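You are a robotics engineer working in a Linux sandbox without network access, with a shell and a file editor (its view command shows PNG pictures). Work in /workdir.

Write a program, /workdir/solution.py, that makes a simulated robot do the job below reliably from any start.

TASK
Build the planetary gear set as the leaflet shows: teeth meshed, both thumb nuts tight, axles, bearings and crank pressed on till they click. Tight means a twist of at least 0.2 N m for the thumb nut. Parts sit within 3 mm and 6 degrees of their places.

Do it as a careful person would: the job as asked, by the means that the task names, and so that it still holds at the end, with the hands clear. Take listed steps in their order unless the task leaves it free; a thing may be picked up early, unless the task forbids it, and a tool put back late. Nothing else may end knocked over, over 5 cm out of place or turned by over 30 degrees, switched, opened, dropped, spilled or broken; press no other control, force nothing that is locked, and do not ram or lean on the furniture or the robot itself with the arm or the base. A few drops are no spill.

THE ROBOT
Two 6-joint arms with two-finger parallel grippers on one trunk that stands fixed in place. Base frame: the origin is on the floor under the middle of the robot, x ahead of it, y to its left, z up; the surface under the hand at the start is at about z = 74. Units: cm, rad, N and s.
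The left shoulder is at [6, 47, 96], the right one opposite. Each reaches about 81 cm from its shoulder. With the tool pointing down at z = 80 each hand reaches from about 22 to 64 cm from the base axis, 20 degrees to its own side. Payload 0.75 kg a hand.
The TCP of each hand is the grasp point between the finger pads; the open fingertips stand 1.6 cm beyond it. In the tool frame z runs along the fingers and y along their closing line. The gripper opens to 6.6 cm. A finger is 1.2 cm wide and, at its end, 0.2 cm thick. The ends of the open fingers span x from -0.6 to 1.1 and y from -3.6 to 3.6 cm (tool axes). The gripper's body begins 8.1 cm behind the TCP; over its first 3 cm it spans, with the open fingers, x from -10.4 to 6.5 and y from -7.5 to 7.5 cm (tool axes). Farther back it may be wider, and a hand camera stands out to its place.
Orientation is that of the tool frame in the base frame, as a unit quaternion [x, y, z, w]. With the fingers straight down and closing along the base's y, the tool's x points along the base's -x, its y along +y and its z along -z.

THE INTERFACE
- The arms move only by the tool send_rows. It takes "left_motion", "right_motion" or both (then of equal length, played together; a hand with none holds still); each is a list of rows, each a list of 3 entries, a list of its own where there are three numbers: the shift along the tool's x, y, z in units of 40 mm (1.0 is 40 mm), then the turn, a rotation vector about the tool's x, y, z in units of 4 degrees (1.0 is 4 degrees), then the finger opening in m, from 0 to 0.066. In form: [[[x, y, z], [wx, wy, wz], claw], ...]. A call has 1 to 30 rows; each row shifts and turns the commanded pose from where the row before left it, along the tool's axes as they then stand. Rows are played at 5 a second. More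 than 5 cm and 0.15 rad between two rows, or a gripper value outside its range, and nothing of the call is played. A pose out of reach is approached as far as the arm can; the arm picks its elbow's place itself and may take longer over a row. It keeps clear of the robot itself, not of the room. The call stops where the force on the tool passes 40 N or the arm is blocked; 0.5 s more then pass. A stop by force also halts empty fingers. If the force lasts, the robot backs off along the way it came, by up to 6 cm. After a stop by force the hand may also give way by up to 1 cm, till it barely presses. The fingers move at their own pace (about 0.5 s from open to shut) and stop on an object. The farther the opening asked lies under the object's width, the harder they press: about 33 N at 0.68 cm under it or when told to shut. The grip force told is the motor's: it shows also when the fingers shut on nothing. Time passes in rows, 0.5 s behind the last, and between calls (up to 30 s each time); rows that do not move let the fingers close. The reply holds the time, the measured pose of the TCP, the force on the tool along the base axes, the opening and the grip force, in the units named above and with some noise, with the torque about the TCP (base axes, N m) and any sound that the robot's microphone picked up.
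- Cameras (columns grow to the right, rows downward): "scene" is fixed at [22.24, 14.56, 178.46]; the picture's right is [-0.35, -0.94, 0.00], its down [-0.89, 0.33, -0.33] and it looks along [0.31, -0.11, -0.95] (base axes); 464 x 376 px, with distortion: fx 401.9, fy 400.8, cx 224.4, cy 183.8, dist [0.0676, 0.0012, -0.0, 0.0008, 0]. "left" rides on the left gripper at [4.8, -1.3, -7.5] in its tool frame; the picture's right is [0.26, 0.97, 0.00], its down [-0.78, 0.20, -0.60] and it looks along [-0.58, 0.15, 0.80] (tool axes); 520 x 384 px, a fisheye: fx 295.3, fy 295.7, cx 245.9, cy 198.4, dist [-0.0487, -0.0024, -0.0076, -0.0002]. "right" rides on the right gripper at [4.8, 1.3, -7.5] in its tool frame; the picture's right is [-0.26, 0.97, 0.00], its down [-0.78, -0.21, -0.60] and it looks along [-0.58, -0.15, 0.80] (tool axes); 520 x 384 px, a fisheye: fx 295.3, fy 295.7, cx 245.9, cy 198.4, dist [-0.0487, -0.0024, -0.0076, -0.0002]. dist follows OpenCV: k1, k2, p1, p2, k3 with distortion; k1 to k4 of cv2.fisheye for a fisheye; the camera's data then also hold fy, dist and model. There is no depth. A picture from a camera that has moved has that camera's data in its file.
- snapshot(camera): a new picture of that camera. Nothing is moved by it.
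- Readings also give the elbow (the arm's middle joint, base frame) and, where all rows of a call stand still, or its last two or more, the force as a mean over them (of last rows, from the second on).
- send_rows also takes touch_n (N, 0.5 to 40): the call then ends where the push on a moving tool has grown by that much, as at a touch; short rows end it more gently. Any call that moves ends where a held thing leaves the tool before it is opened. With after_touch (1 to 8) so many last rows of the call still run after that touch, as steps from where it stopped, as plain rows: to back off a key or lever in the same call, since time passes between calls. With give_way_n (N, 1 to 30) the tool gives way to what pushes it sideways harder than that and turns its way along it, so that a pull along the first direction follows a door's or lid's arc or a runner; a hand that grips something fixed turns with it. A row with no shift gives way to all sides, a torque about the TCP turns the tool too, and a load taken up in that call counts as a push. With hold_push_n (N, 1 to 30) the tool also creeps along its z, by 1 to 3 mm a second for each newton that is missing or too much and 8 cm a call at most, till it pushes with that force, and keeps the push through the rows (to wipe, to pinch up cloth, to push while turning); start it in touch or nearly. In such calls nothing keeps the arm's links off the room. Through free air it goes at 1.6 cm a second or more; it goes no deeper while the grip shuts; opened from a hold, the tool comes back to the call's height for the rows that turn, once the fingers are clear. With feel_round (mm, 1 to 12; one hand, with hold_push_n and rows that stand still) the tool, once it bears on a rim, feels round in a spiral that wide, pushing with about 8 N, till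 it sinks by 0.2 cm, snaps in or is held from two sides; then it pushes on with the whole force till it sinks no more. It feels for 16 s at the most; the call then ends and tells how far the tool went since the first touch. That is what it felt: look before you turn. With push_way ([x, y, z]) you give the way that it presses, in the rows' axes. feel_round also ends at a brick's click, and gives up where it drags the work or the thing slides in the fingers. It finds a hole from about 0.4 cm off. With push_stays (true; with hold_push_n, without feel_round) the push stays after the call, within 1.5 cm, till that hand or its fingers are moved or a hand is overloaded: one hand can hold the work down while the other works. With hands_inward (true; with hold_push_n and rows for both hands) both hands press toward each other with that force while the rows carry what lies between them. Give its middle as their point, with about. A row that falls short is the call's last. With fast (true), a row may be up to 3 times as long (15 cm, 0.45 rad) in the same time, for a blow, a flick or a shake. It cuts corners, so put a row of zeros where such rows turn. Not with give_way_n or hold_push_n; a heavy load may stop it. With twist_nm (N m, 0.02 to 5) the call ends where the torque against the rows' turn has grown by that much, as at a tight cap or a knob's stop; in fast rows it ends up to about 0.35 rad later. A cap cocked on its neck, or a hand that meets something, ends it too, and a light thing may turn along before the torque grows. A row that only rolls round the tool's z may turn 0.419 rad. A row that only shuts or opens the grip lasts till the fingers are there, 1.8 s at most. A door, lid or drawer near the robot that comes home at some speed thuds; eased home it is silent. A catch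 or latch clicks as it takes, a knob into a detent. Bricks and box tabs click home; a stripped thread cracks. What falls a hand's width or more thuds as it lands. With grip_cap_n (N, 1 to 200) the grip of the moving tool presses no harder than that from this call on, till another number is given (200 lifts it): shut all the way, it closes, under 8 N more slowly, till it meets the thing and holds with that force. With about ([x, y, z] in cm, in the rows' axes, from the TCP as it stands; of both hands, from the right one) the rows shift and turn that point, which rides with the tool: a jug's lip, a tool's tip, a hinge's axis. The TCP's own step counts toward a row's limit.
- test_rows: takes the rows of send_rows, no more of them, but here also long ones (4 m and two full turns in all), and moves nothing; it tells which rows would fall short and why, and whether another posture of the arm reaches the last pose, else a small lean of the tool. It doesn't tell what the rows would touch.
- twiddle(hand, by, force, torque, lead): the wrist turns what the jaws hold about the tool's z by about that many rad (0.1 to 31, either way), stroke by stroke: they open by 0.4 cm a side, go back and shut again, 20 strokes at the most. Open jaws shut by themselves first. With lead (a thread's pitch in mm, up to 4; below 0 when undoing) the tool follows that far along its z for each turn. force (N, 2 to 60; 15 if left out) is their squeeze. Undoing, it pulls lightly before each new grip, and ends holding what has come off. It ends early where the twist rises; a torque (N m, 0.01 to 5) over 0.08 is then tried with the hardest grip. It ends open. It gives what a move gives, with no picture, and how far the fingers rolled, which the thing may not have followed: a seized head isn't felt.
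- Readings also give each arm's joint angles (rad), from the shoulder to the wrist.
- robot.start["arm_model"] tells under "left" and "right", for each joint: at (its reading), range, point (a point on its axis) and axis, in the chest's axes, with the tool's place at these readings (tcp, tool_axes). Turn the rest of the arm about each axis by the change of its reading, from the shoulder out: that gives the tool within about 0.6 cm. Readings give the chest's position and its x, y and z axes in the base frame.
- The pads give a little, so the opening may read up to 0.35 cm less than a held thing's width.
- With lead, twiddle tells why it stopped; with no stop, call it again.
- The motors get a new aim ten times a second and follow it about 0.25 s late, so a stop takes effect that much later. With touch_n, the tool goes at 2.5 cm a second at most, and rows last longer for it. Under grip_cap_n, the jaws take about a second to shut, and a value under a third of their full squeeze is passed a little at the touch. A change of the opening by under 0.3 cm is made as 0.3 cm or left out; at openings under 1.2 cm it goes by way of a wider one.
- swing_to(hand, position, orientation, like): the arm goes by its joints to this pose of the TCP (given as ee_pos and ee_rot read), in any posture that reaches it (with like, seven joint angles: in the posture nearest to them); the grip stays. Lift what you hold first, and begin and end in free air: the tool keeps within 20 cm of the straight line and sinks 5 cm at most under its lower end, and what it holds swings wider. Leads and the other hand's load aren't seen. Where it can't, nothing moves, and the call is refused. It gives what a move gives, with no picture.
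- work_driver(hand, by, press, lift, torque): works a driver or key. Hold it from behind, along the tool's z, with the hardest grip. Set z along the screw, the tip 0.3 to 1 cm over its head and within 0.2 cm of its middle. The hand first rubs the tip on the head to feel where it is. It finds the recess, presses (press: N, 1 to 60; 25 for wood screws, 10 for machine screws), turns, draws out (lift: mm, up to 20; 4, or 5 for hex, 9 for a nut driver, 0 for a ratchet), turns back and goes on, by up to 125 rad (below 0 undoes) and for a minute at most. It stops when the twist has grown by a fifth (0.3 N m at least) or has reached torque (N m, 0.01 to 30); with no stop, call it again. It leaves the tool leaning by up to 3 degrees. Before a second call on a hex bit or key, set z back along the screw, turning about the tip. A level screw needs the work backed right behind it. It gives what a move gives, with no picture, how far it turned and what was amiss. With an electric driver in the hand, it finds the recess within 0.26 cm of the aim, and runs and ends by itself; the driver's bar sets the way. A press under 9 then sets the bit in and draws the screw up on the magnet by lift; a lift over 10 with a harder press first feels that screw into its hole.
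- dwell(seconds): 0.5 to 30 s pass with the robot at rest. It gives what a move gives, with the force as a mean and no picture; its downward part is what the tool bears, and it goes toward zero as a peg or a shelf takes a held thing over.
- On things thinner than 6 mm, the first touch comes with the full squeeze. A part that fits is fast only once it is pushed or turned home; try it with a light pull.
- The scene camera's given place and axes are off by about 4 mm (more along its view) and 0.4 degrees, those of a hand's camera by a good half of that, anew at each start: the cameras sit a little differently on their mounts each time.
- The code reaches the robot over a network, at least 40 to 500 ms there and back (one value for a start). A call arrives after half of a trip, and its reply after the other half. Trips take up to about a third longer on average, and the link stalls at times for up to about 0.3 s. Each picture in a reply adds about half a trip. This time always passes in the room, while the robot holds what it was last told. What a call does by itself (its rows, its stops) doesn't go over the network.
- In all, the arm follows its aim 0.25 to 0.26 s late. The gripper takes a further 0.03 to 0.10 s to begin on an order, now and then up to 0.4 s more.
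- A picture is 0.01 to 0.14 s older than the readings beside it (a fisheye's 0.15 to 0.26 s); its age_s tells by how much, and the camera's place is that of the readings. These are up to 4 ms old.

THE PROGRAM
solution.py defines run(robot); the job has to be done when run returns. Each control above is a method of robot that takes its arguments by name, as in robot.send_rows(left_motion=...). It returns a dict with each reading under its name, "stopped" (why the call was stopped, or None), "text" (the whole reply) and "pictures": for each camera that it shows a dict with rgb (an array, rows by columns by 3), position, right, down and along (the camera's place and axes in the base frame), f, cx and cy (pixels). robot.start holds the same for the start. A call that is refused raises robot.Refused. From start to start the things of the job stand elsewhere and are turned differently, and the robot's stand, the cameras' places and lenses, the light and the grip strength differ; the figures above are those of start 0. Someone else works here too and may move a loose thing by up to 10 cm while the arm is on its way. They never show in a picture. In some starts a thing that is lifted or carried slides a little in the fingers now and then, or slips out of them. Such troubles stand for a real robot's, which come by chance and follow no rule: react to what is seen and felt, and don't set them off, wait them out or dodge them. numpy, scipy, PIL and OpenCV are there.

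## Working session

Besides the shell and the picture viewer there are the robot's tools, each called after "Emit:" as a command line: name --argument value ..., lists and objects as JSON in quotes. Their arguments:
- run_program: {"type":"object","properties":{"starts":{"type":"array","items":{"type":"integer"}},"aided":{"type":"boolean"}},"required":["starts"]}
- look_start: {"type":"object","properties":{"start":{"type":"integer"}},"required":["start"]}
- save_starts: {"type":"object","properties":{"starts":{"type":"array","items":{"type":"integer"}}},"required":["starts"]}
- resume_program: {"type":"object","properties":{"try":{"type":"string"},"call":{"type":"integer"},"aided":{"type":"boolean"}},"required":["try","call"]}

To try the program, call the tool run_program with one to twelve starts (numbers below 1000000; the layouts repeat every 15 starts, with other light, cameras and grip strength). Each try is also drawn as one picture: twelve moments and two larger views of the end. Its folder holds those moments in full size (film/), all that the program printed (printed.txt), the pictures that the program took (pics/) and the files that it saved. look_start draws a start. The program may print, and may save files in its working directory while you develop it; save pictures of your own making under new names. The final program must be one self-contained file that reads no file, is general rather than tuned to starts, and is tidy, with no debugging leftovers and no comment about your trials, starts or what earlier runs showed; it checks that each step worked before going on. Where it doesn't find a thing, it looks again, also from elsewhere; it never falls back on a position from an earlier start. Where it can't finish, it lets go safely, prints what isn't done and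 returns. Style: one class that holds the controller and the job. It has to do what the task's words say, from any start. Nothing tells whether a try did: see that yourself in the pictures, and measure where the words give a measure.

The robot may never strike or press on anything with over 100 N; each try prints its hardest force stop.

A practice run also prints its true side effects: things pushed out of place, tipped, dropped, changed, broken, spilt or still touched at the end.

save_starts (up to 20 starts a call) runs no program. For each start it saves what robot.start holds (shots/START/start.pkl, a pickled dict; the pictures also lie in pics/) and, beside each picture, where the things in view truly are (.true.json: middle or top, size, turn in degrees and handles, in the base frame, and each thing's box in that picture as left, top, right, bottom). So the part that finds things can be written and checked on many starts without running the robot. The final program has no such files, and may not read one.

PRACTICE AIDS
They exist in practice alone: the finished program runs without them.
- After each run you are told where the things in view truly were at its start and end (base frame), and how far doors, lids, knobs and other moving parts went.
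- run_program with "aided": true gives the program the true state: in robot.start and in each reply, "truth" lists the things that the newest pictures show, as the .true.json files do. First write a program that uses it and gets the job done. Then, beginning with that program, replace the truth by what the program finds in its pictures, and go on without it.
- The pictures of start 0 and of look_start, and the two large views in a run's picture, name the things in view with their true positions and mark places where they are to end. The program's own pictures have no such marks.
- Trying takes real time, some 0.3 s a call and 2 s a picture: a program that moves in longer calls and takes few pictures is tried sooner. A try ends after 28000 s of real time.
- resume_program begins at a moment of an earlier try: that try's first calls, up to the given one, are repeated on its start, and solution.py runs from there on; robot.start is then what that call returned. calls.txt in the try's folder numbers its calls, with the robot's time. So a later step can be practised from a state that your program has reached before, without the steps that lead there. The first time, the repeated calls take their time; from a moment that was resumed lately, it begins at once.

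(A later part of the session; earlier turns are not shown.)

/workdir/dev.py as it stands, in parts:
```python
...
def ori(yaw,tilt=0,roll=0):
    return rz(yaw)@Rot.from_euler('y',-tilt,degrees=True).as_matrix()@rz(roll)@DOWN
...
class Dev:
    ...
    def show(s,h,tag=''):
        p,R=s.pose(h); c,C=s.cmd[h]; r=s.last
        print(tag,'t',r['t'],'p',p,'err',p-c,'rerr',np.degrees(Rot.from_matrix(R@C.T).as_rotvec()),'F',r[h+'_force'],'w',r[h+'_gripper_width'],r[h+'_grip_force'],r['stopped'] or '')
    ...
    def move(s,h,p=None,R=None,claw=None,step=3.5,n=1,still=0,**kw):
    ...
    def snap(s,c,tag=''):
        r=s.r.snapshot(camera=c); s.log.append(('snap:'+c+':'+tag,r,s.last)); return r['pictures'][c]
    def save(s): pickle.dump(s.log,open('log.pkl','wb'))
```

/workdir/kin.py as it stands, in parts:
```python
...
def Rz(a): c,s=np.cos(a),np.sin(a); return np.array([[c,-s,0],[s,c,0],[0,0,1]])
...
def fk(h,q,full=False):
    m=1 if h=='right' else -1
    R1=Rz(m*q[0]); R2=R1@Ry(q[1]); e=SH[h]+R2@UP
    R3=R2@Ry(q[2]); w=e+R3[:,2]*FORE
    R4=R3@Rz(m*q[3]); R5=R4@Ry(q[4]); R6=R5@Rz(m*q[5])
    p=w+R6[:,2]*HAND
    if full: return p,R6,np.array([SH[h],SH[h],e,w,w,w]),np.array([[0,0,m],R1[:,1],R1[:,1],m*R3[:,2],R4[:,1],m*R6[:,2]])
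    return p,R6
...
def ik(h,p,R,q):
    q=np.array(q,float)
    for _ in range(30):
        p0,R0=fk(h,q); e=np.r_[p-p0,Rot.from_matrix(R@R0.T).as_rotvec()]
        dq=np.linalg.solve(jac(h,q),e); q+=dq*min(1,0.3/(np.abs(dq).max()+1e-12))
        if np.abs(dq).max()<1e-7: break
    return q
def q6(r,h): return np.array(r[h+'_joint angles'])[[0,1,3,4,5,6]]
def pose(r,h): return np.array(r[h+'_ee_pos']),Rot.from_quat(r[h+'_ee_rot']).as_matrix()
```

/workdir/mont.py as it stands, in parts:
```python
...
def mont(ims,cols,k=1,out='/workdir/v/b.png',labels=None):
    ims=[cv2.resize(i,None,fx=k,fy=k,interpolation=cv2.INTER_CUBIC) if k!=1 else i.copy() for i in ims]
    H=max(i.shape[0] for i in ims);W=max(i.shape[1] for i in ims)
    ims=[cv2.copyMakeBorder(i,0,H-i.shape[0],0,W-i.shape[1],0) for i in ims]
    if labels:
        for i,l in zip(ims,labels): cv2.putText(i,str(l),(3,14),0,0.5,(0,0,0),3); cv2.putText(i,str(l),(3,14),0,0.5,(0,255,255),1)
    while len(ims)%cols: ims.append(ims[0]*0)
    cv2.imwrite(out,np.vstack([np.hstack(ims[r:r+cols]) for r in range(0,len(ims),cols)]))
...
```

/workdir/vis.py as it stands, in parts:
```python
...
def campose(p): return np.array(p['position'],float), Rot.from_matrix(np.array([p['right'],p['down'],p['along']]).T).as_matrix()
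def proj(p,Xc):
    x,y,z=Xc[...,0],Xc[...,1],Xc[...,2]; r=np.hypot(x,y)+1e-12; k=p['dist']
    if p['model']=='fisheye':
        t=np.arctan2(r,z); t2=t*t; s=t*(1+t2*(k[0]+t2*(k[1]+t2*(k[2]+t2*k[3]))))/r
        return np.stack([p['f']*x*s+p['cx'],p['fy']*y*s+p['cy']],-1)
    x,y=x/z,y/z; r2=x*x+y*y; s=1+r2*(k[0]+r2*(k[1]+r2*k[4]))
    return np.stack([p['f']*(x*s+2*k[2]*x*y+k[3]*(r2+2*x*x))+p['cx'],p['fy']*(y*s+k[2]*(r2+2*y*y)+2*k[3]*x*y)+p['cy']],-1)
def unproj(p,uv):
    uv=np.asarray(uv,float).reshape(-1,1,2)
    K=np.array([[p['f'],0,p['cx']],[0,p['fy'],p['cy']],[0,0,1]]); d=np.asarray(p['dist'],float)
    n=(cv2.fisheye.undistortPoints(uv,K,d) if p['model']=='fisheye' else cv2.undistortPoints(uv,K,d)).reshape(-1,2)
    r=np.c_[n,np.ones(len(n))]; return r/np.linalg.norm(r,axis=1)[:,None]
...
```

View /workdir/v/b.png

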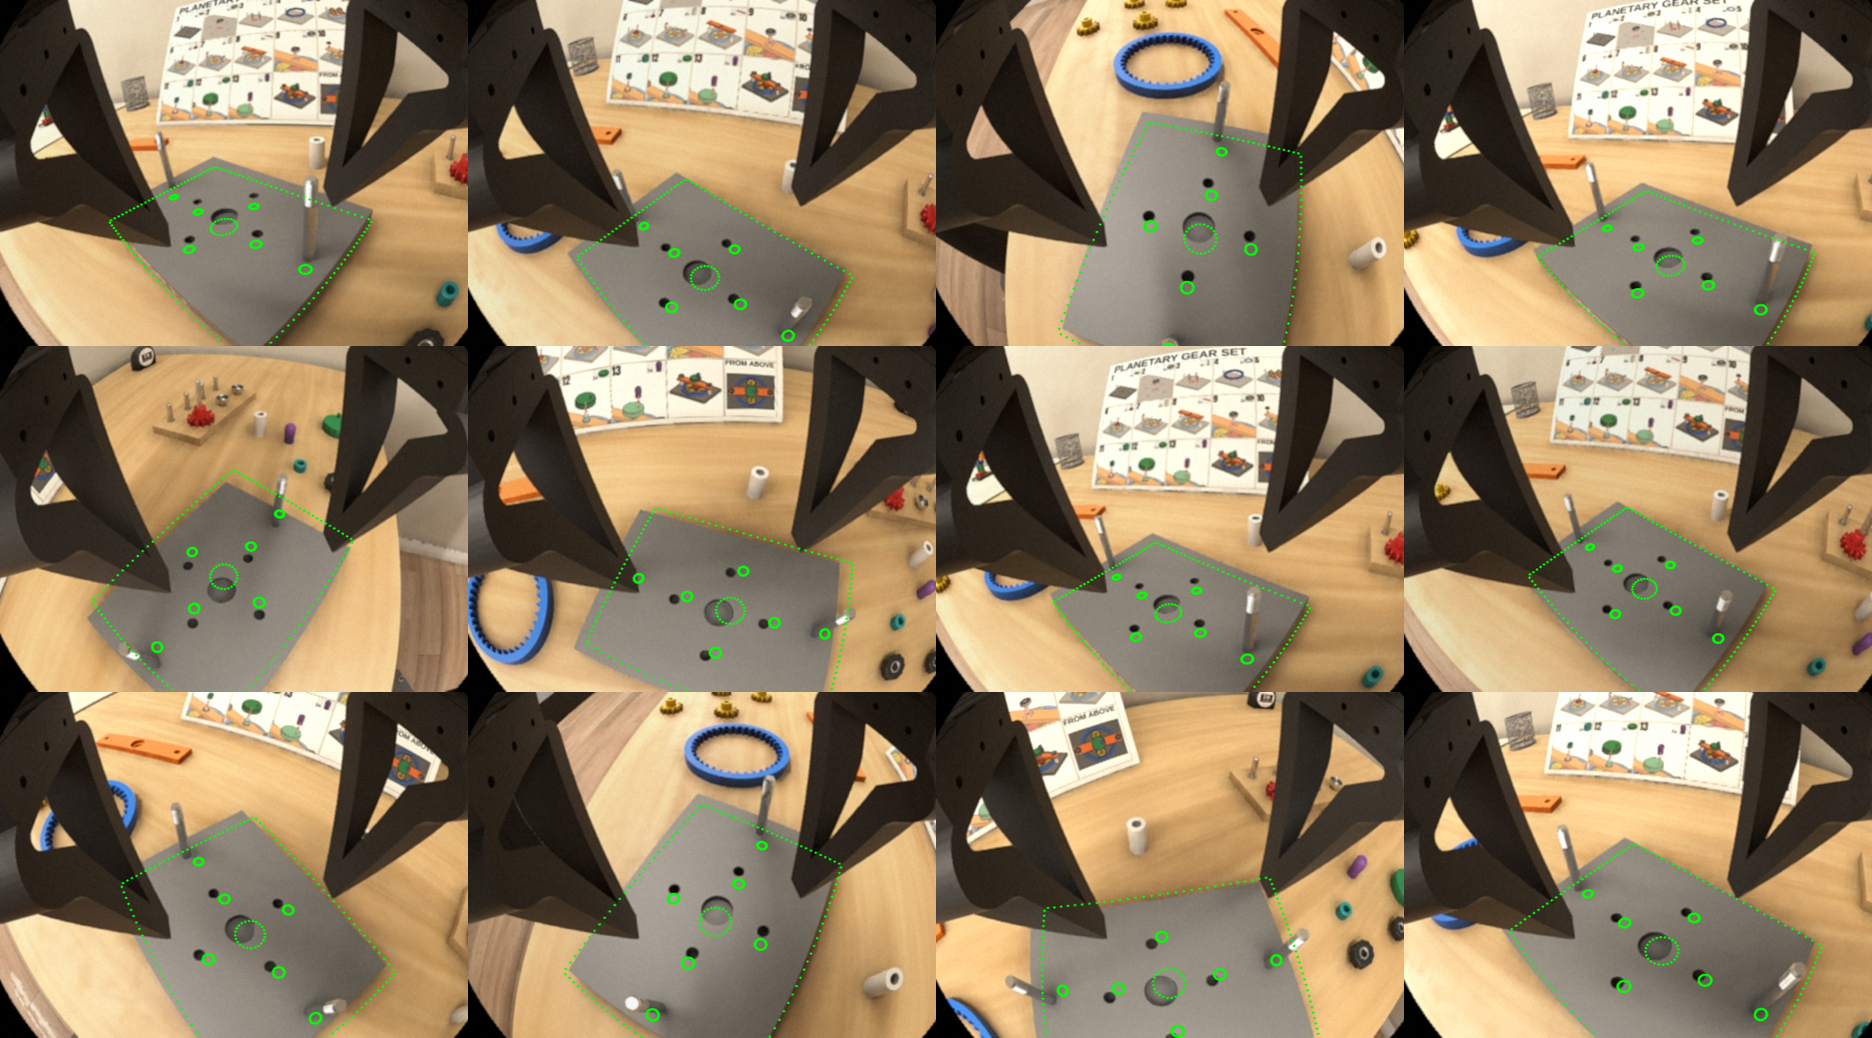

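```bash
cd /workdir && cat > fit0.py <<'E'
import pickle,numpy as np,cv2
from kin import *; from vis import *; from mont import mont
np.set_printoptions(precision=2,suppress=True,linewidth=200)
def samp(img,uv): 
    sh=uv.shape[:-1]; u=uv.reshape(sh[0],-1,2).astype(np.float32)
    r=cv2.remap(img,u,None,cv2.INTER_LINEAR,borderMode=cv2.BORDER_REPLICATE); return r.reshape(sh+img.shape[2:])
def feats(p):
    rgb=cv2.GaussianBlur(p['rgb'].astype(np.float32),(0,0),0.7); l=np.log(rgb+12)
    return rgb,{'grey':(l[...,2]-l[...,0])*2,'dark':-l.mean(2)}
def ring(c,r,n):
    a=np.arange(n)*2*np.pi/n; return np.array(c)+r*np.c_[np.cos(a),np.sin(a),0*a], np.c_[-np.sin(a),np.cos(a),0*a]
def line(a,b,n):
    t=(np.arange(n)+.5)/n; d=np.array(b,float)-a; return a+t[:,None]*d, np.tile(d/np.linalg.norm(d),(n,1))
def base_model(o,par):
    Lx,Ly,th,hr,hp=par; out=[]
    C=np.array([[Lx,Ly,0],[-Lx,Ly,0],[-Lx,-Ly,0],[Lx,-Ly,0]])
    for i in range(4):
        X,T=line(C[i-1],C[i],30); n=np.cross(T[0],[0,0,1])
        if (o-X[0])@n>0: X=X-[0,0,th]
        out.append((X,T,'grey'))
    for x,y in [(1,0),(0,1),(-1,0),(0,-1)]: out.append((*ring([x*hp,y*hp,0],hr,14),'dark'))
    return np.vstack([a[0] for a in out]),np.vstack([a[1] for a in out]),np.concatenate([[a[2]]*len(a[0]) for a in out])
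def norms(p,R,t,X,T):
    u=proj(p,X@R.T+t); d=proj(p,(X+0.01*T)@R.T+t)-u; d/=np.linalg.norm(d,axis=1)[:,None]+1e-12
    return u,np.c_[-d[:,1],d[:,0]]
def find(rgb,F,ch,u,n,rng):
    s=np.arange(-rng-3,rng+3.01,0.5); uv=u[:,None]+s[None,:,None]*n[:,None]
    P=np.zeros(uv.shape[:2],np.float32)
    for c in set(ch): m=ch==c; P[m]=samp(F[c],uv[m])
    g=(P[:,:-4]-P[:,4:])[:,4:-4]; k=np.argmax(g*(1-0.3*(s[6:-6]/rng)**2),1); st=g[np.arange(len(k)),k]; k=k+6
    C=samp(rgb,uv); idx=k[:,None]+np.arange(-5,6); C=C[np.arange(len(k))[:,None],idx]
    dd=C[:,0]-C[:,-1]; pr=((C-C[:,-1:])*dd[:,None]).sum(2)/((dd*dd).sum(1)[:,None]+1e-6)
    off=(np.clip(pr,0,1)[:,1:-1].sum(1)+0.5)*0.5-2.5
    ok=(st>0.12)&(u[:,0]>4)&(u[:,0]<rgb.shape[1]-5)&(u[:,1]>4)&(u[:,1]<rgb.shape[0]-5)
    return s[k]+off,ok
def shift(F,ch,u,n,r):
    g=np.arange(-r,r+1,1.5); S=np.stack(np.meshgrid(g,g),-1).reshape(-1,2); sc=0
    for c in set(ch):
        m=ch==c; uv=u[m][:,None]+S[None]
        sc=sc+np.clip(samp(F[c],uv-2*n[m][:,None])-samp(F[c],uv+2*n[m][:,None]),0,0.5).sum(0)
    return S[np.argmax(sc)]
def fit(p,R,t,par,wide=True):
    rgb,F=feats(p)
    if wide:
        X,T,ch=base_model(-R.T@t,par); u,n=norms(p,R,t,X,T); s=shift(F,ch,u,n,36)
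        a=unproj(p,proj(p,t))[0]; b=unproj(p,proj(p,t)+s)[0]; Q=Rot.from_rotvec(np.cross(a,b)).as_matrix(); R=Q@R; t=Q@t
    for rng in (10,7,5,3,2,2):
        X,T,ch=base_model(-R.T@t,par); u,n=norms(p,R,t,X,T); off,ok=find(rgb,F,ch,u,n,rng)
        tg=u+off[:,None]*n
        for it in range(4):
            Xc=X@R.T+t; u=proj(p,Xc); e=((tg-u)*n).sum(1)
            G=np.stack([((proj(p,Xc+1e-3*np.eye(3)[k])-u)*n).sum(1)/1e-3 for k in range(3)],1)
            J=np.c_[G,np.cross(Xc-t,G)]; w=ok/(1+(e/(0.2*rng))**2)**2
            x=np.linalg.solve(J.T@(J*w[:,None])+1e-3*np.eye(6),J.T@(w*e)); t=t+x[:3]; R=Rot.from_rotvec(x[3:]).as_matrix()@R
    return R,t,(X,n,tg,e,w,ch)
if __name__=='__main__':
  from scipy.optimize import least_squares
  par=np.array([9.8,7.2,1.4,0.42,3.6])
  for run in ['007_start2','007_start17']:
    L=pickle.load(open(f'runs/{run}/log.pkl','rb'))
    V=[(n,list(r['pictures'].values())[0],c) for n,r,c in L if n.endswith('view') or n.endswith('small')]
    Rb=Rz(np.radians(-110)); tb=np.array([50,-13.8,75.4]); res=[]
    for n,p,c in V:
        o,Rc=campose(p); res.append(fit(p,Rc.T@Rb,(tb-o)@Rc,par))
    for rep in range(2):
        # dims by elimination of the poses
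        A=np.zeros((5,5));b=np.zeros(5)
        for (n,p,c),(R,t,(X,nn,tg,e,w,ch)) in zip(V,res):
            Xc=X@R.T+t; u=proj(p,Xc); G=np.stack([((proj(p,Xc+1e-3*np.eye(3)[k])-u)*nn).sum(1)/1e-3 for k in range(3)],1)
            J=np.c_[G,np.cross(Xc-t,G)]; X0=base_model(-R.T@t,par)[0]
            Jp=np.stack([(((base_model(-R.T@t,par+1e-3*np.eye(5)[k])[0]-X0)@R.T)*G).sum(1)/1e-3 for k in range(5)],1)
            sw=np.sqrt(w)[:,None]; J=J*sw;Jp=Jp*sw;ee=e*sw[:,0]; P=np.eye(len(J))-J@np.linalg.pinv(J); A+=Jp.T@P@Jp;b+=Jp.T@P@ee
        A[0,0]+=1e9; par=par+np.linalg.solve(A,b); print(par.round(3).tolist())
        res=[fit(p,R,t,par,False) for (n,p,c),(R,t,_) in zip(V,res)]
    print([ (int(r[2][4].sum()),round(float(np.sqrt((r[2][4]*r[2][3]**2).sum()/r[2][4].sum())),2)) for r in res])
    pickle.dump([(n,{k:v for k,v in p.items() if k!='rgb'},c,R,t) for (n,p,c),(R,t,_) in zip(V,res)],open(f'v/pnp{run}.pkl','wb'))
E
python3 fit0.py
```

```text
[9.8, 7.207, 1.402, 0.405, 3.605]
[9.8, 7.21, 1.412, 0.398, 3.607]
[(69, 0.2), (106, 0.13), (102, 0.12), (103, 0.15), (111, 0.14), (110, 0.13), (80, 0.18), (104, 0.15), (109, 0.13), (103, 0.14), (80, 0.15), (101, 0.15), (92, 0.16), (90, 0.16), (107, 0.14), (104, 0.15), (92, 0.17), (103, 0.14), (100, 0.17), (92, 0.17), (114, 0.12), (104, 0.14), (89, 0.17), (103, 0.14), (114, 0.13), (87, 0.19), (106, 0.14), (87, 0.19), (106, 0.14), (109, 0.12), (75, 0.18), (100, 0.15), (113, 0.13), (80, 0.18), (96, 0.16), (101, 0.17), (105, 0.14), (103, 0.14), (107, 0.14), (107, 0.14), (103, 0.15), (110, 0.13), (108, 0.12), (101, 0.14), (112, 0.13), (99, 0.15), (104, 0.15), (108, 0.14), (107, 0.14), (104, 0.14), (99, 0.17), (130, 0.13), (98, 0.17), (108, 0.17), (114, 0.15), (103, 0.17), (106, 0.16), (103, 0.16)]
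[9.8, 7.212, 1.417, 0.405, 3.609]
[9.8, 7.213, 1.423, 0.409, 3.609]
[(93, 0.15), (115, 0.12), (104, 0.13), (113, 0.14), (106, 0.15), (110, 0.14), (84, 0.17), (110, 0.15), (109, 0.13), (110, 0.12), (80, 0.16), (109, 0.13), (91, 0.17), (85, 0.17), (104, 0.15), (108, 0.14), (102, 0.15), (111, 0.12), (123, 0.13), (108, 0.13), (111, 0.14), (101, 0.16), (105, 0.13), (113, 0.12), (112, 0.14), (91, 0.18), (119, 0.14), (90, 0.16), (114, 0.12), (109, 0.12), (71, 0.19), (110, 0.13), (108, 0.15), (82, 0.18), (116, 0.12), (109, 0.15), (113, 0.13), (103, 0.15), (115, 0.13), (116, 0.13), (114, 0.13), (115, 0.13), (110, 0.13), (111, 0.13), (114, 0.13), (105, 0.14), (110, 0.13), (112, 0.14), (118, 0.12), (110, 0.13), (93, 0.18), (123, 0.15), (100, 0.16), (107, 0.18), (118, 0.14), (102, 0.17), (105, 0.15), (95, 0.16)]
```

```bash
cd /workdir && cat > cal0.py <<'E'
import pickle,numpy as np
from kin import *; from vis import *
from scipy.optimize import least_squares
np.set_printoptions(precision=2,suppress=True,linewidth=200)
for run in ['007_start2','007_start17']:
    V=[v for v in pickle.load(open(f'v/pnp{run}.pkl','rb')) if 'right' in v[0]]; h='right'
    Rb=Rz(np.radians(-110)); tb=np.array([50,-13.8,75.4]); D=[];M=[]
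    for n,p,c,R,t in V:
        o,Rc=campose(p); pt,Rt=pose(c,h); M.append(np.r_[(o-pt)@Rt,Rot.from_matrix(Rt.T@Rc).as_rotvec()])
    print('mount',np.mean(M,0).round(3).tolist(),np.std(M,0).round(4).tolist()); M=np.mean(M,0); Rm=Rot.from_rotvec(M[3:]).as_matrix(); tm=M[:3]
    for n,p,c,R,t in V:
        o,Rc=campose(p); Rt=Rc@Rm.T; pt=o-Rt@tm; q=ik(h,pt,Rt,q6(c,h))
        Rc2=Rb@R.T; o2=tb-Rc2@t; Rt2=Rc2@Rm.T; pt2=o2-Rt2@tm
        D.append((q,pt,Rt,pt2,Rt2,o2,Rc2,c))
    for q,pt,Rt,pt2,Rt2,o2,Rc2,c in D[:10]+D[36:44]:
        print(q,pt2-pt,np.degrees(Rot.from_matrix(Rt2@Rt.T).as_rotvec()),(ik(h,pt2,Rt2,q)-q)*1000)
    def tau(q):
        p,R,o,a=fk(h,q,True); g=np.array([0,0,-1.]); ms=[(1,(o[1]+o[2])/2,0.8),(2,(o[2]+o[3])/2,0.6),(5,o[3]+R[:,2]*8,0.8)]
        return np.array([sum(m*a[j]@np.cross(x-o[j],g) for k,x,m in ms if k>=j) for j in range(6)])/10
    def res(x,mode):
        out=[]; Rm2=Rm@Rot.from_rotvec(x[3:6]).as_matrix(); Q=Rot.from_rotvec(x[9:12]).as_matrix()
        for q,pt,Rt,pt2,Rt2,o2,Rc2,c in D:
            dq=x[12:18]+(x[18:24]*tau(q) if mode>0 else 0)
            p,R=fk(h,q+dq); p=p+x[6:9]; R=Q@R if mode>1 else R
            Rp=R@Rm2; 
            tip=np.array([0,0,5]); tc=Rm.T@(tip-tm)
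            out.append(np.r_[(p+R@(tm+x[:3])+Rp@tc)-(o2+Rc2@tc),10*Rot.from_matrix(Rp@Rc2.T).as_rotvec()])
        return np.r_[np.ravel(out),x[:3]*.05,x[3:6]*5,x[6:9]*.3,x[9:12]*.1,x[12:]*.3]
    for mode in (0,1,2):
        s=least_squares(res,np.zeros(24),args=(mode,)); r=s.fun[:-24].reshape(-1,6)
        print(mode,'rms mm',r[:,:3].std(0)*10,'deg',np.degrees(r[:,3:].std(0)/10),'small',r[36:,:3].std(0)*10,np.degrees(r[36:,3:].std(0)/10)); print('  mount',s.x[:3],np.degrees(s.x[3:6]),'off',s.x[6:9],np.degrees(s.x[9:12]),'dq',s.x[12:18]*1000,s.x[18:]*1000)
E
python3 cal0.py
```

```text
mount [4.755, 1.311, -7.444, -0.449, -0.584, 1.757] [0.037, 0.0271, 0.0193, 0.0013, 0.0014, 0.001]
[ 0.62  0.3   2.06  0.05  0.28 -0.08] [-0.68 -0.21  0.07] [-0.8   2.54 -0.91] [ 3.36 -8.9  -7.21  2.56 60.01 22.34]
[ 0.63  0.48  1.51  0.    0.88 -0.02] [ 0.01 -0.09 -0.29] [-2.11  0.71 -1.99] [ 11.12  19.88 -28.71 -41.18  41.56  63.85]
[ 0.64  0.74  1.15 -0.    1.26 -1.1 ] [-0.05 -0.24 -0.09] [-3.05  0.13 -2.35] [ 12.13  21.37 -35.59 -41.65  49.24  64.59]
[ 0.69  0.33  1.89 -0.06  0.41  0.1 ] [-0.15  0.11 -0.37] [-1.31  1.23 -1.17] [ 11.1   15.04 -21.71 -36.32  39.93  57.84]
[ 0.72  0.77  0.99 -0.    1.38  1.72] [ 0.35 -0.36 -0.11] [-3.07  0.06 -2.78] [  4.94  36.81 -63.74 -38.91  64.47  58.93]
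[ 0.67  0.81  0.9  -0.    1.43  0.44] [ 0.19 -0.22 -0.14] [-3.03 -0.05 -2.86] [  9.33  36.47 -62.64 -40.68  60.04  63.27]
[ 0.62  0.26  1.97  0.02  0.4  -0.04] [-0.21 -0.13 -0.11] [-0.91  2.45 -1.22] [ -0.08   7.82 -24.85  -0.27  60.77  25.1 ]
[ 0.66  0.36  1.68 -0.01  0.84  0.02] [-0.01 -0.1  -0.19] [-2.09  0.78 -1.88] [ 10.94  17.86 -27.29 -38.62  43.94  61.63]
[ 0.65  0.72  1.13 -0.    1.29 -0.24] [ 0.08 -0.16 -0.14] [-2.91  0.08 -2.45] [ 11.1   26.9  -43.96 -39.55  50.63  63.31]
[ 0.61  0.77  1.08 -0.    1.3  -1.4 ] [-0.08 -0.27 -0.09] [-3.07  0.25 -2.48] [ 11.68  21.37 -35.84 -41.39  50.26  64.77]
[ 0.63  0.64  1.3  -0.02  1.15 -0.01] [ 0.1  -0.17 -0.15] [-2.66  0.29 -2.24] [  9.93  24.32 -38.58 -37.78  48.37  60.76]
[ 0.63  0.64  1.29 -0.    1.22 -0.01] [ 0.13 -0.17 -0.15] [-2.89  0.23 -2.22] [ 10.32  26.21 -41.09 -38.14  49.5   61.31]
[ 0.66  0.64  1.29  0.01  1.19 -0.02] [ 0.14 -0.17 -0.17] [-2.82  0.18 -2.2 ] [ 10.13  25.57 -40.11 -39.01  48.12  61.46]
[ 0.63  0.64  1.27 -0.01  1.23 -0.02] [ 0.13 -0.21 -0.15] [-2.76  0.28 -2.3 ] [  9.    25.45 -40.01 -36.66  48.85  59.89]
[ 0.64  0.64  1.31  0.01  1.17 -0.  ] [ 0.11 -0.19 -0.17] [-2.78  0.29 -2.12] [  9.86  24.37 -38.15 -38.37  47.39  60.61]
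[ 0.62  0.64  1.27  0.01  1.23 -0.02] [ 0.12 -0.19 -0.15] [-2.84  0.34 -2.21] [  9.52  25.84 -40.95 -37.55  49.6   60.05]
[ 0.67  0.7   1.19 -0.01  1.25  0.04] [ 0.15 -0.18 -0.14] [-2.86  0.02 -2.33] [  9.97  26.84 -43.37 -38.98  49.91  61.11]
[ 0.64  0.67  1.27 -0.02  1.23 -0.01] [ 0.16 -0.2  -0.14] [-2.88  0.12 -2.23] [  9.51  26.02 -41.01 -38.4   49.1   60.18]
0 rms mm [0.67 0.71 0.71] deg [0.13 0.29 0.08] small [0.15 0.18 0.22] [0.03 0.06 0.03]
  mount [-0.1   0.09 -0.38] [0.02 0.1  0.09] off [0.48 0.15 0.28] [-0.  0.  0.] dq [ 11.5   13.48   4.05 -40.61  17.81  65.26] [0. 0. 0. 0. 0. 0.]
1 rms mm [0.66 0.62 0.7 ] deg [0.14 0.29 0.08] small [0.19 0.19 0.18] [0.03 0.06 0.04]
  mount [-0.11  0.09 -0.74] [0.02 0.08 0.08] off [ 0.22 -0.03  0.56] [-0. -0. -0.] dq [ 10.75  52.51  -8.44 -40.25  12.38  64.64] [ -0.    -2.65  -0.37 -59.64 -19.91   0.  ]
2 rms mm [0.66 0.61 0.7 ] deg [0.15 0.27 0.1 ] small [0.19 0.18 0.18] [0.04 0.07 0.05]
  mount [-0.11  0.09 -0.68] [-0.01  0.06  0.06] off [0.08 0.09 0.51] [-0.32  0.12  0.72] dq [  6.41  50.73  -7.45 -37.07   8.96  71.65] [  0.    -2.8   -0.09 -63.15 -19.54   0.  ]
mount [4.821, 1.308, -7.442, -0.448, -0.582, 1.76] [0.0303, 0.0315, 0.0237, 0.0009, 0.001, 0.001]
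[ 0.62  0.3   2.06  0.04  0.29 -0.07] [-0.45  0.36 -0.62] [-0.97  1.44 -0.36] [ 16.47  17.37 -13.41 -35.2   25.91  54.54]
[ 0.63  0.49  1.5   0.    0.89 -0.01] [-0.21 -0.02 -0.39] [-1.92  0.71 -1.68] [ 13.41  16.17 -18.68 -36.96  33.18  59.2 ]
[ 0.64  0.73  1.16  0.    1.25 -1.11] [-0.17 -0.47 -0.13] [-3.11  0.29 -2.07] [  9.79  14.32 -21.33 -41.2   44.47  58.07]
[ 0.69  0.33  1.89 -0.06  0.41  0.1 ] [-0.37  0.24 -0.53] [-1.19  1.27 -0.87] [ 14.93  15.88 -15.87 -32.22  32.08  54.25]
[ 0.72  0.76  1.   -0.    1.38  1.72] [ 0.47 -0.01 -0.19] [-2.94 -0.47 -2.47] [  9.96  44.42 -75.15 -43.36  60.07  59.3 ]
[0.67 0.81 0.91 0.   1.43 0.44] [ 0.02  0.01 -0.21] [-2.68 -0.07 -2.53] [ 13.01  32.42 -52.96 -36.35  50.01  61.41]
[ 0.62  0.27  1.97  0.02  0.4  -0.03] [-0.37 -0.08 -0.18] [-0.67  2.76 -0.7 ] [ -1.62   7.1  -21.54  23.55  60.49  -2.69]
[ 0.65  0.36  1.68 -0.    0.84  0.01] [-0.19 -0.02 -0.29] [-1.97  0.99 -1.51] [ 12.71  17.   -22.85 -33.29  41.26  55.2 ]
[ 0.65  0.73  1.11  0.    1.3  -0.24] [-0.15 -0.15 -0.19] [-2.77  0.19 -2.22] [ 12.71  20.22 -30.06 -36.18  42.87  60.34]
[ 0.6   0.77  1.07  0.    1.31 -1.4 ] [-0.12 -0.53 -0.13] [-3.26  0.37 -2.23] [  8.67  16.87 -26.03 -42.82  47.93  58.01]
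[ 0.63  0.64  1.3  -0.02  1.16 -0.01] [-0.18 -0.03 -0.06] [-2.47  0.42 -2.04] [ 13.85  17.41 -29.51 -33.48  45.48  60.18]
[ 0.63  0.64  1.29  0.    1.23 -0.01] [ 0.   -0.06 -0.18] [-2.55  0.17 -1.96] [ 11.83  21.85 -32.2  -34.12  39.99  57.36]
[ 0.66  0.64  1.29  0.01  1.2  -0.02] [-0.03 -0.38 -0.24] [-2.87  0.41 -2.32] [  8.23  19.83 -27.22 -37.14  44.42  61.15]
[ 0.64  0.64  1.27 -0.01  1.22 -0.01] [-0.15 -0.13 -0.14] [-2.58  0.25 -1.99] [ 12.75  17.05 -25.14 -34.54  39.87  57.92]
[0.64 0.65 1.31 0.01 1.17 0.  ] [-0.03 -0.18 -0.03] [-2.8   0.25 -1.93] [ 11.73  18.58 -32.67 -39.    47.41  59.57]
[ 0.62  0.64  1.27  0.01  1.23 -0.01] [-0.27  0.07 -0.41] [-2.67  0.2  -2.  ] [ 17.74  20.55 -22.4  -36.29  32.48  64.71]
[ 0.67  0.7   1.19 -0.01  1.25  0.04] [-0.08 -0.36 -0.1 ] [-2.69  0.03 -2.22] [  9.17  13.61 -20.58 -36.88  38.09  58.53]
[ 0.64  0.67  1.26 -0.01  1.23 -0.01] [-0.17  0.25 -0.17] [-2.7   0.19 -1.85] [ 19.17  26.01 -40.14 -34.81  46.95  62.34]
0 rms mm [0.61 1.32 1.04] deg [0.17 0.3  0.1 ] small [1.02 2.13 1.4 ] [0.23 0.18 0.14]
  mount [ 0.13  0.29 -0.35] [0.07 0.3  0.23] off [0.49 0.12 0.  ] [ 0.  0. -0.] dq [ 12.62  12.24  -2.78 -42.83  24.29  62.62] [0. 0. 0. 0. 0. 0.]
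1 rms mm [0.62 1.28 1.02] deg [0.17 0.3  0.1 ] small [0.98 2.06 1.39] [0.21 0.17 0.16]
  mount [ 0.12  0.29 -0.4 ] [0.05 0.3  0.23] off [0.41 0.1  0.21] [-0. -0. -0.] dq [ 11.81  26.78 -12.63 -42.36  20.35  61.72] [ -0.    -1.2    2.58 236.81  -3.15   0.  ]
2 rms mm [0.61 1.28 1.01] deg [0.18 0.3  0.11] small [0.97 2.06 1.39] [0.21 0.17 0.15]
  mount [ 0.11  0.29 -0.4 ] [0.06 0.3  0.23] off [0.31 0.21 0.2 ] [-0.23 -0.1   0.66] dq [  7.86  26.97 -12.59 -38.77  19.5   67.85] [ -0.    -1.29   2.72 237.79  -4.     0.  ]
```

```bash
cd /workdir
cat > solution.py <<'E'
import sys; sys.path.insert(0,'/workdir')
from dev import *
def run(robot):
    d=Dev(robot)
    d.move('left',[40,25,105],ori(0))
    d.move('right',[42,-10,100],ori(0),claw=1.0)
    C=np.array([4.8,-1.3,-7.5])
    R=ori(-90,53)
    cam=np.array([42,12,105]); 
    d.move('left',cam-R@C,R,still=3); d.show('left')
    for yaw in (-90,-45,0,45,90,135,180):
        d.move('right',[42,-12,100],ori(yaw),still=3); d.snap('left','hand')
    d.move('right',[42,-12,100],ori(90),claw=6.6,still=3); d.snap('left','hand')
    d.move('right',[42,-12,108],ori(90,60),claw=1.0,still=3); d.snap('left','hand')
    d.save()
E
```

```text
(no output)
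```

Emit:
run_program --starts '[1]' --aided true

```text
start 1: the program ran to its end; ended at 39 s after 21 calls; force stops 0; side effects: none; picture: runs/008_start1/film.png
truly, at the start (base frame, cm): gear set base middle [61.7, -6.9, 77.9], turned -81.0 degrees; planet gear middle [45.5, 25.8, 75.3], turned -106.0 degrees; planet gear middle [50.9, 34.3, 75.3], turned -84.0 degrees; planet gear middle [57.3, 25.4, 75.3], turned -86.0 degrees; planet gear middle [66.2, 37.0, 75.3], turned -80.0 degrees; ring gear middle [53.0, 14.3, 74.7], turned -93.0 degrees; sun gear middle [62.2, -31.6, 78.5], turned -72.0 degrees; bridge bar middle [67.3, 16.5, 74.5], turned -71.0 degrees; spacer sleeve middle [50.7, -19.6, 75.7], turned -90.0 degrees; spacer sleeve middle [58.2, -22.9, 75.7], turned -61.0 degrees; shaft collar middle [55.1, -34.2, 74.5], turned -66.0 degrees; planet axle middle [66.1, -28.7, 76.3], turned -72.0 degrees; planet axle middle [67.4, -32.7, 76.3], turned -72.0 degrees; planet axle middle [68.7, -36.7, 76.3], turned -72.0 degrees; planet axle middle [70.0, -40.7, 76.3], turned -72.0 degrees; ball bearing middle [64.1, -37.3, 76.5], turned -72.0 degrees
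truly, at the end (base frame, cm): gear set base middle [61.7, -6.9, 77.9], turned -81.0 degrees; planet gear middle [45.5, 25.8, 75.3], turned -106.0 degrees; planet gear middle [50.9, 34.3, 75.3], turned -84.0 degrees; planet gear middle [57.3, 25.4, 75.3], turned -86.0 degrees; planet gear middle [66.2, 37.0, 75.3], turned -80.0 degrees; ring gear middle [53.0, 14.3, 74.7], turned -93.0 degrees; sun gear middle [62.2, -31.6, 78.5], turned -72.0 degrees; bridge bar middle [67.3, 16.5, 74.5], turned -71.0 degrees; spacer sleeve middle [50.7, -19.6, 75.7], turned -90.0 degrees; spacer sleeve middle [58.2, -22.9, 75.7], turned -61.0 degrees; shaft collar middle [55.1, -34.2, 74.5], turned -66.0 degrees; planet axle middle [66.1, -28.7, 76.3], turned -72.0 degrees; planet axle middle [67.4, -32.7, 76.3], turned -72.0 degrees; planet axle middle [68.7, -36.7, 76.3], turned -72.0 degrees; planet axle middle [70.0, -40.7, 76.3], turned -72.0 degrees; ball bearing middle [64.1, -37.3, 76.5], turned -72.0 degrees
 t 8.7 p [ 43.02   3.25 104.45] err [-0.28  0.13  0.13] rerr [-0.2   0.07  0.33] F [-4.0, 4.0, 0.5] w 6.59 0.1
```

```bash
cd /workdir && cat > handview.py <<'E'
import pickle,numpy as np
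from kin import *; from vis import *; from mont import mont
L=pickle.load(open(f'runs/008_start1/log.pkl','rb'))
V=[(r['pictures']['left'],c) for n,r,c in L if n.startswith('snap')]
ims=[]
for i in (0,2,4,6,7,8):
    p,c=V[i]; o,Rc=campose(p); pt,Rt=pose(c,'right')
    # rectified view on the tool plane that faces the camera; 40 px per cm
    if i in(0,4,7,8): A=np.array([0,1,0]); 
    else: A=np.array([1,0,0])
    a=np.arange(-9,9,0.03); z=np.arange(-14,4,0.03)
    G=a[None,:,None]*A+z[:,None,None]*np.array([0,0,1.])
    uv=proj(p,(G@Rt.T+pt-o)@Rc).astype(np.float32)
    im=cv2.remap(bgr(p),uv,None,cv2.INTER_CUBIC); im=(255*(im/255.)**0.55).astype(np.uint8)
    for k in range(-8,9,2): x=int((k+9)/.03); cv2.line(im,(x,0),(x,599),(0,160,0),1); cv2.putText(im,str(k),(x,595),0,0.45,(0,0,255))
    for k in range(-12,4,2): y=int((k+14)/.03); cv2.line(im,(0,y),(599,y),(0,160,0),1); cv2.putText(im,str(k),(0,y),0,0.45,(0,0,255))
    ims.append(im); print(i,((o-pt)@Rt).round(1))
mont(ims,3)
E
python3 handview.py
```

```text
0 [23.7 -0.2 -6.7]
2 [ 0.5 23.7 -6.7]
4 [-23.8   0.4  -6.7]
6 [ -0.3 -23.8  -6.5]
7 [-23.8   0.1  -6.3]
8 [-10.5   0.1  21.6]
```

View /workdir/v/b.png

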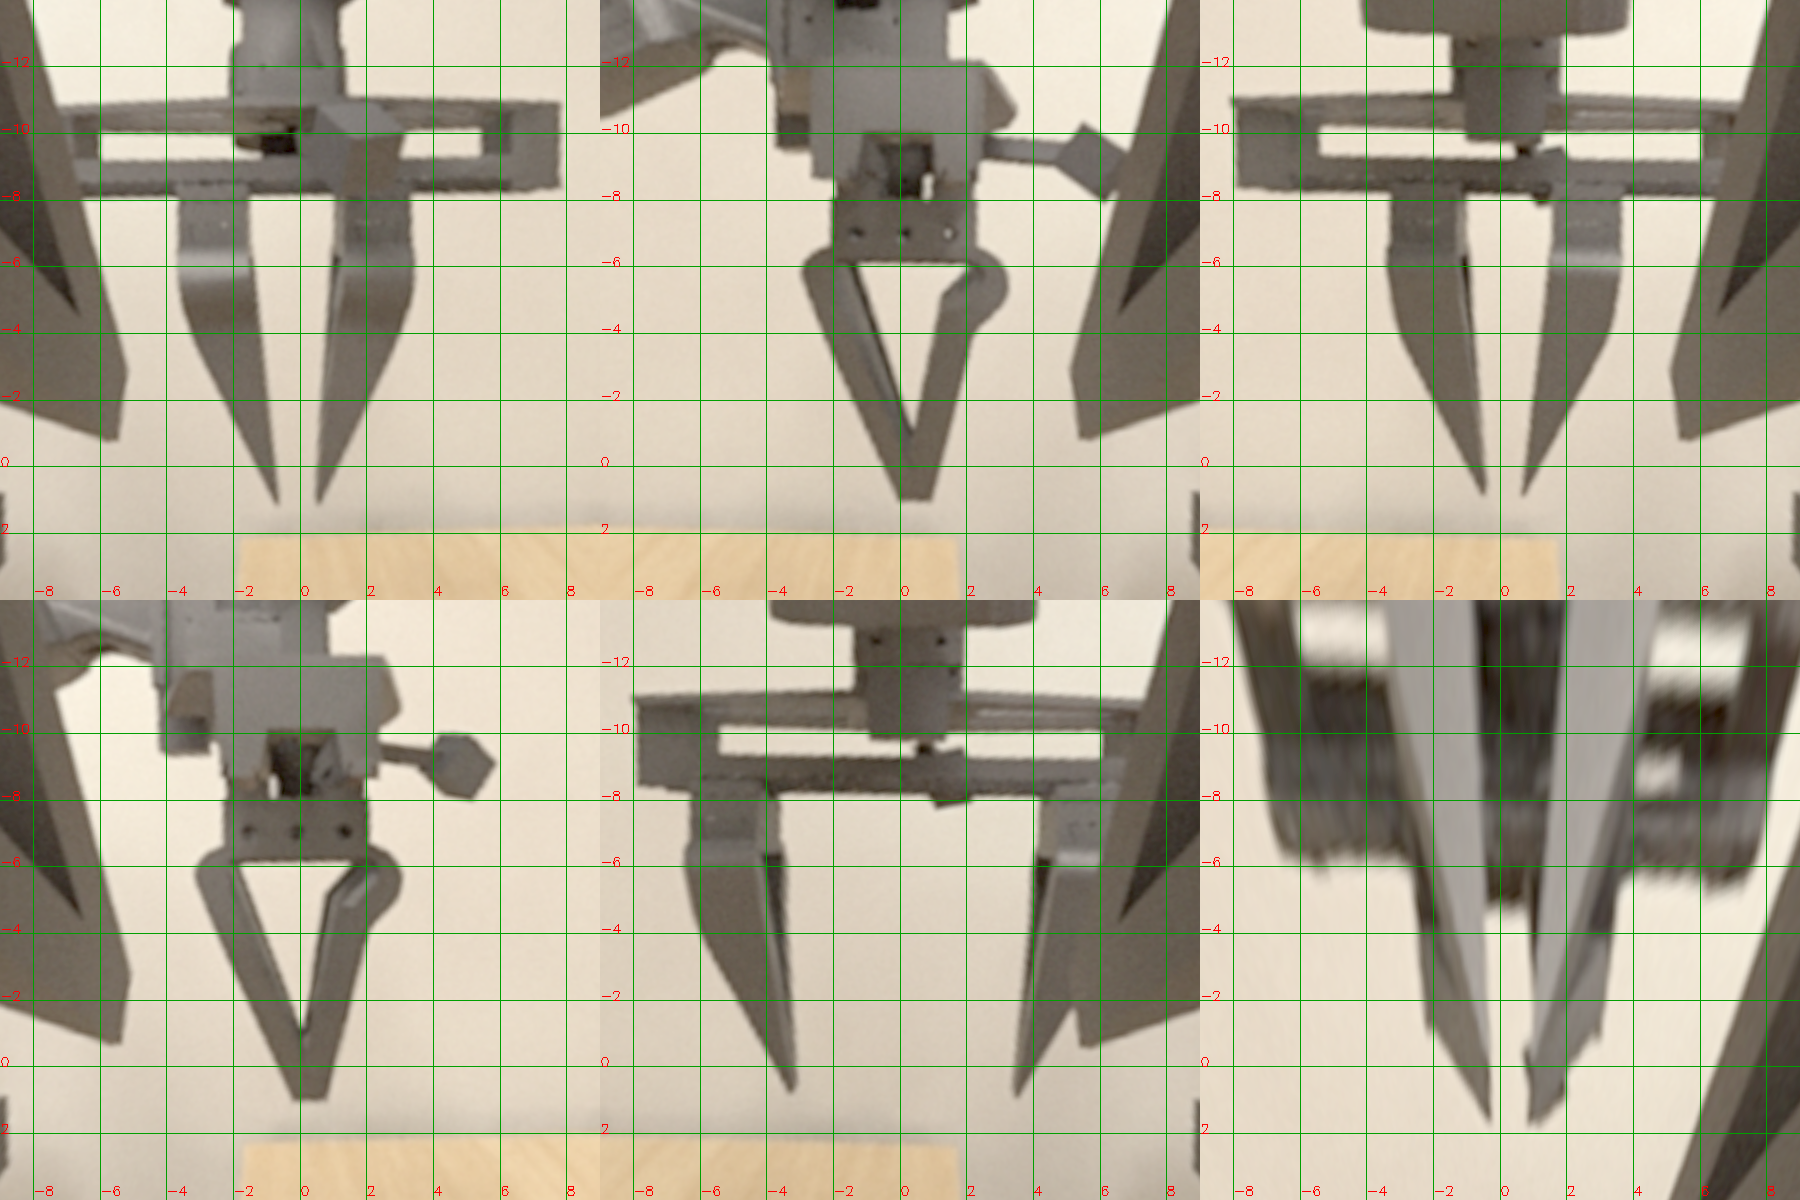

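```bash
cd /workdir && python3 - <<'E'
import pickle,numpy as np
from kin import *; from vis import *; from mont import mont
L=pickle.load(open(f'runs/007_start2/log.pkl','rb'))
V=[(r['pictures']['right'],c) for n,r,c in L if n=='snap:right:claw']
print([c['right_gripper_width'] for p,c in V])
ims=[]
for i in (0,2,4,6):
    p,c=V[i]; im=bgr(p,2); im=(255*(im/255.)**0.5).astype(np.uint8)
    for x in range(0,520,40): cv2.line(im,(2*x,0),(2*x,768),(0,160,0),1); cv2.putText(im,str(x),(2*x,12),0,0.45,(0,0,255))
    for y in range(0,384,40): cv2.line(im,(0,2*y),(1040,2*y),(0,160,0),1); cv2.putText(im,str(y),(0,2*y),0,0.45,(0,0,255))
    ims.append(im)
mont(ims,2)
E
```

```text
[6.59, 5.49, 4.41, 3.31, 2.2, 1.5, 0.8, 0.0, 6.57]
```

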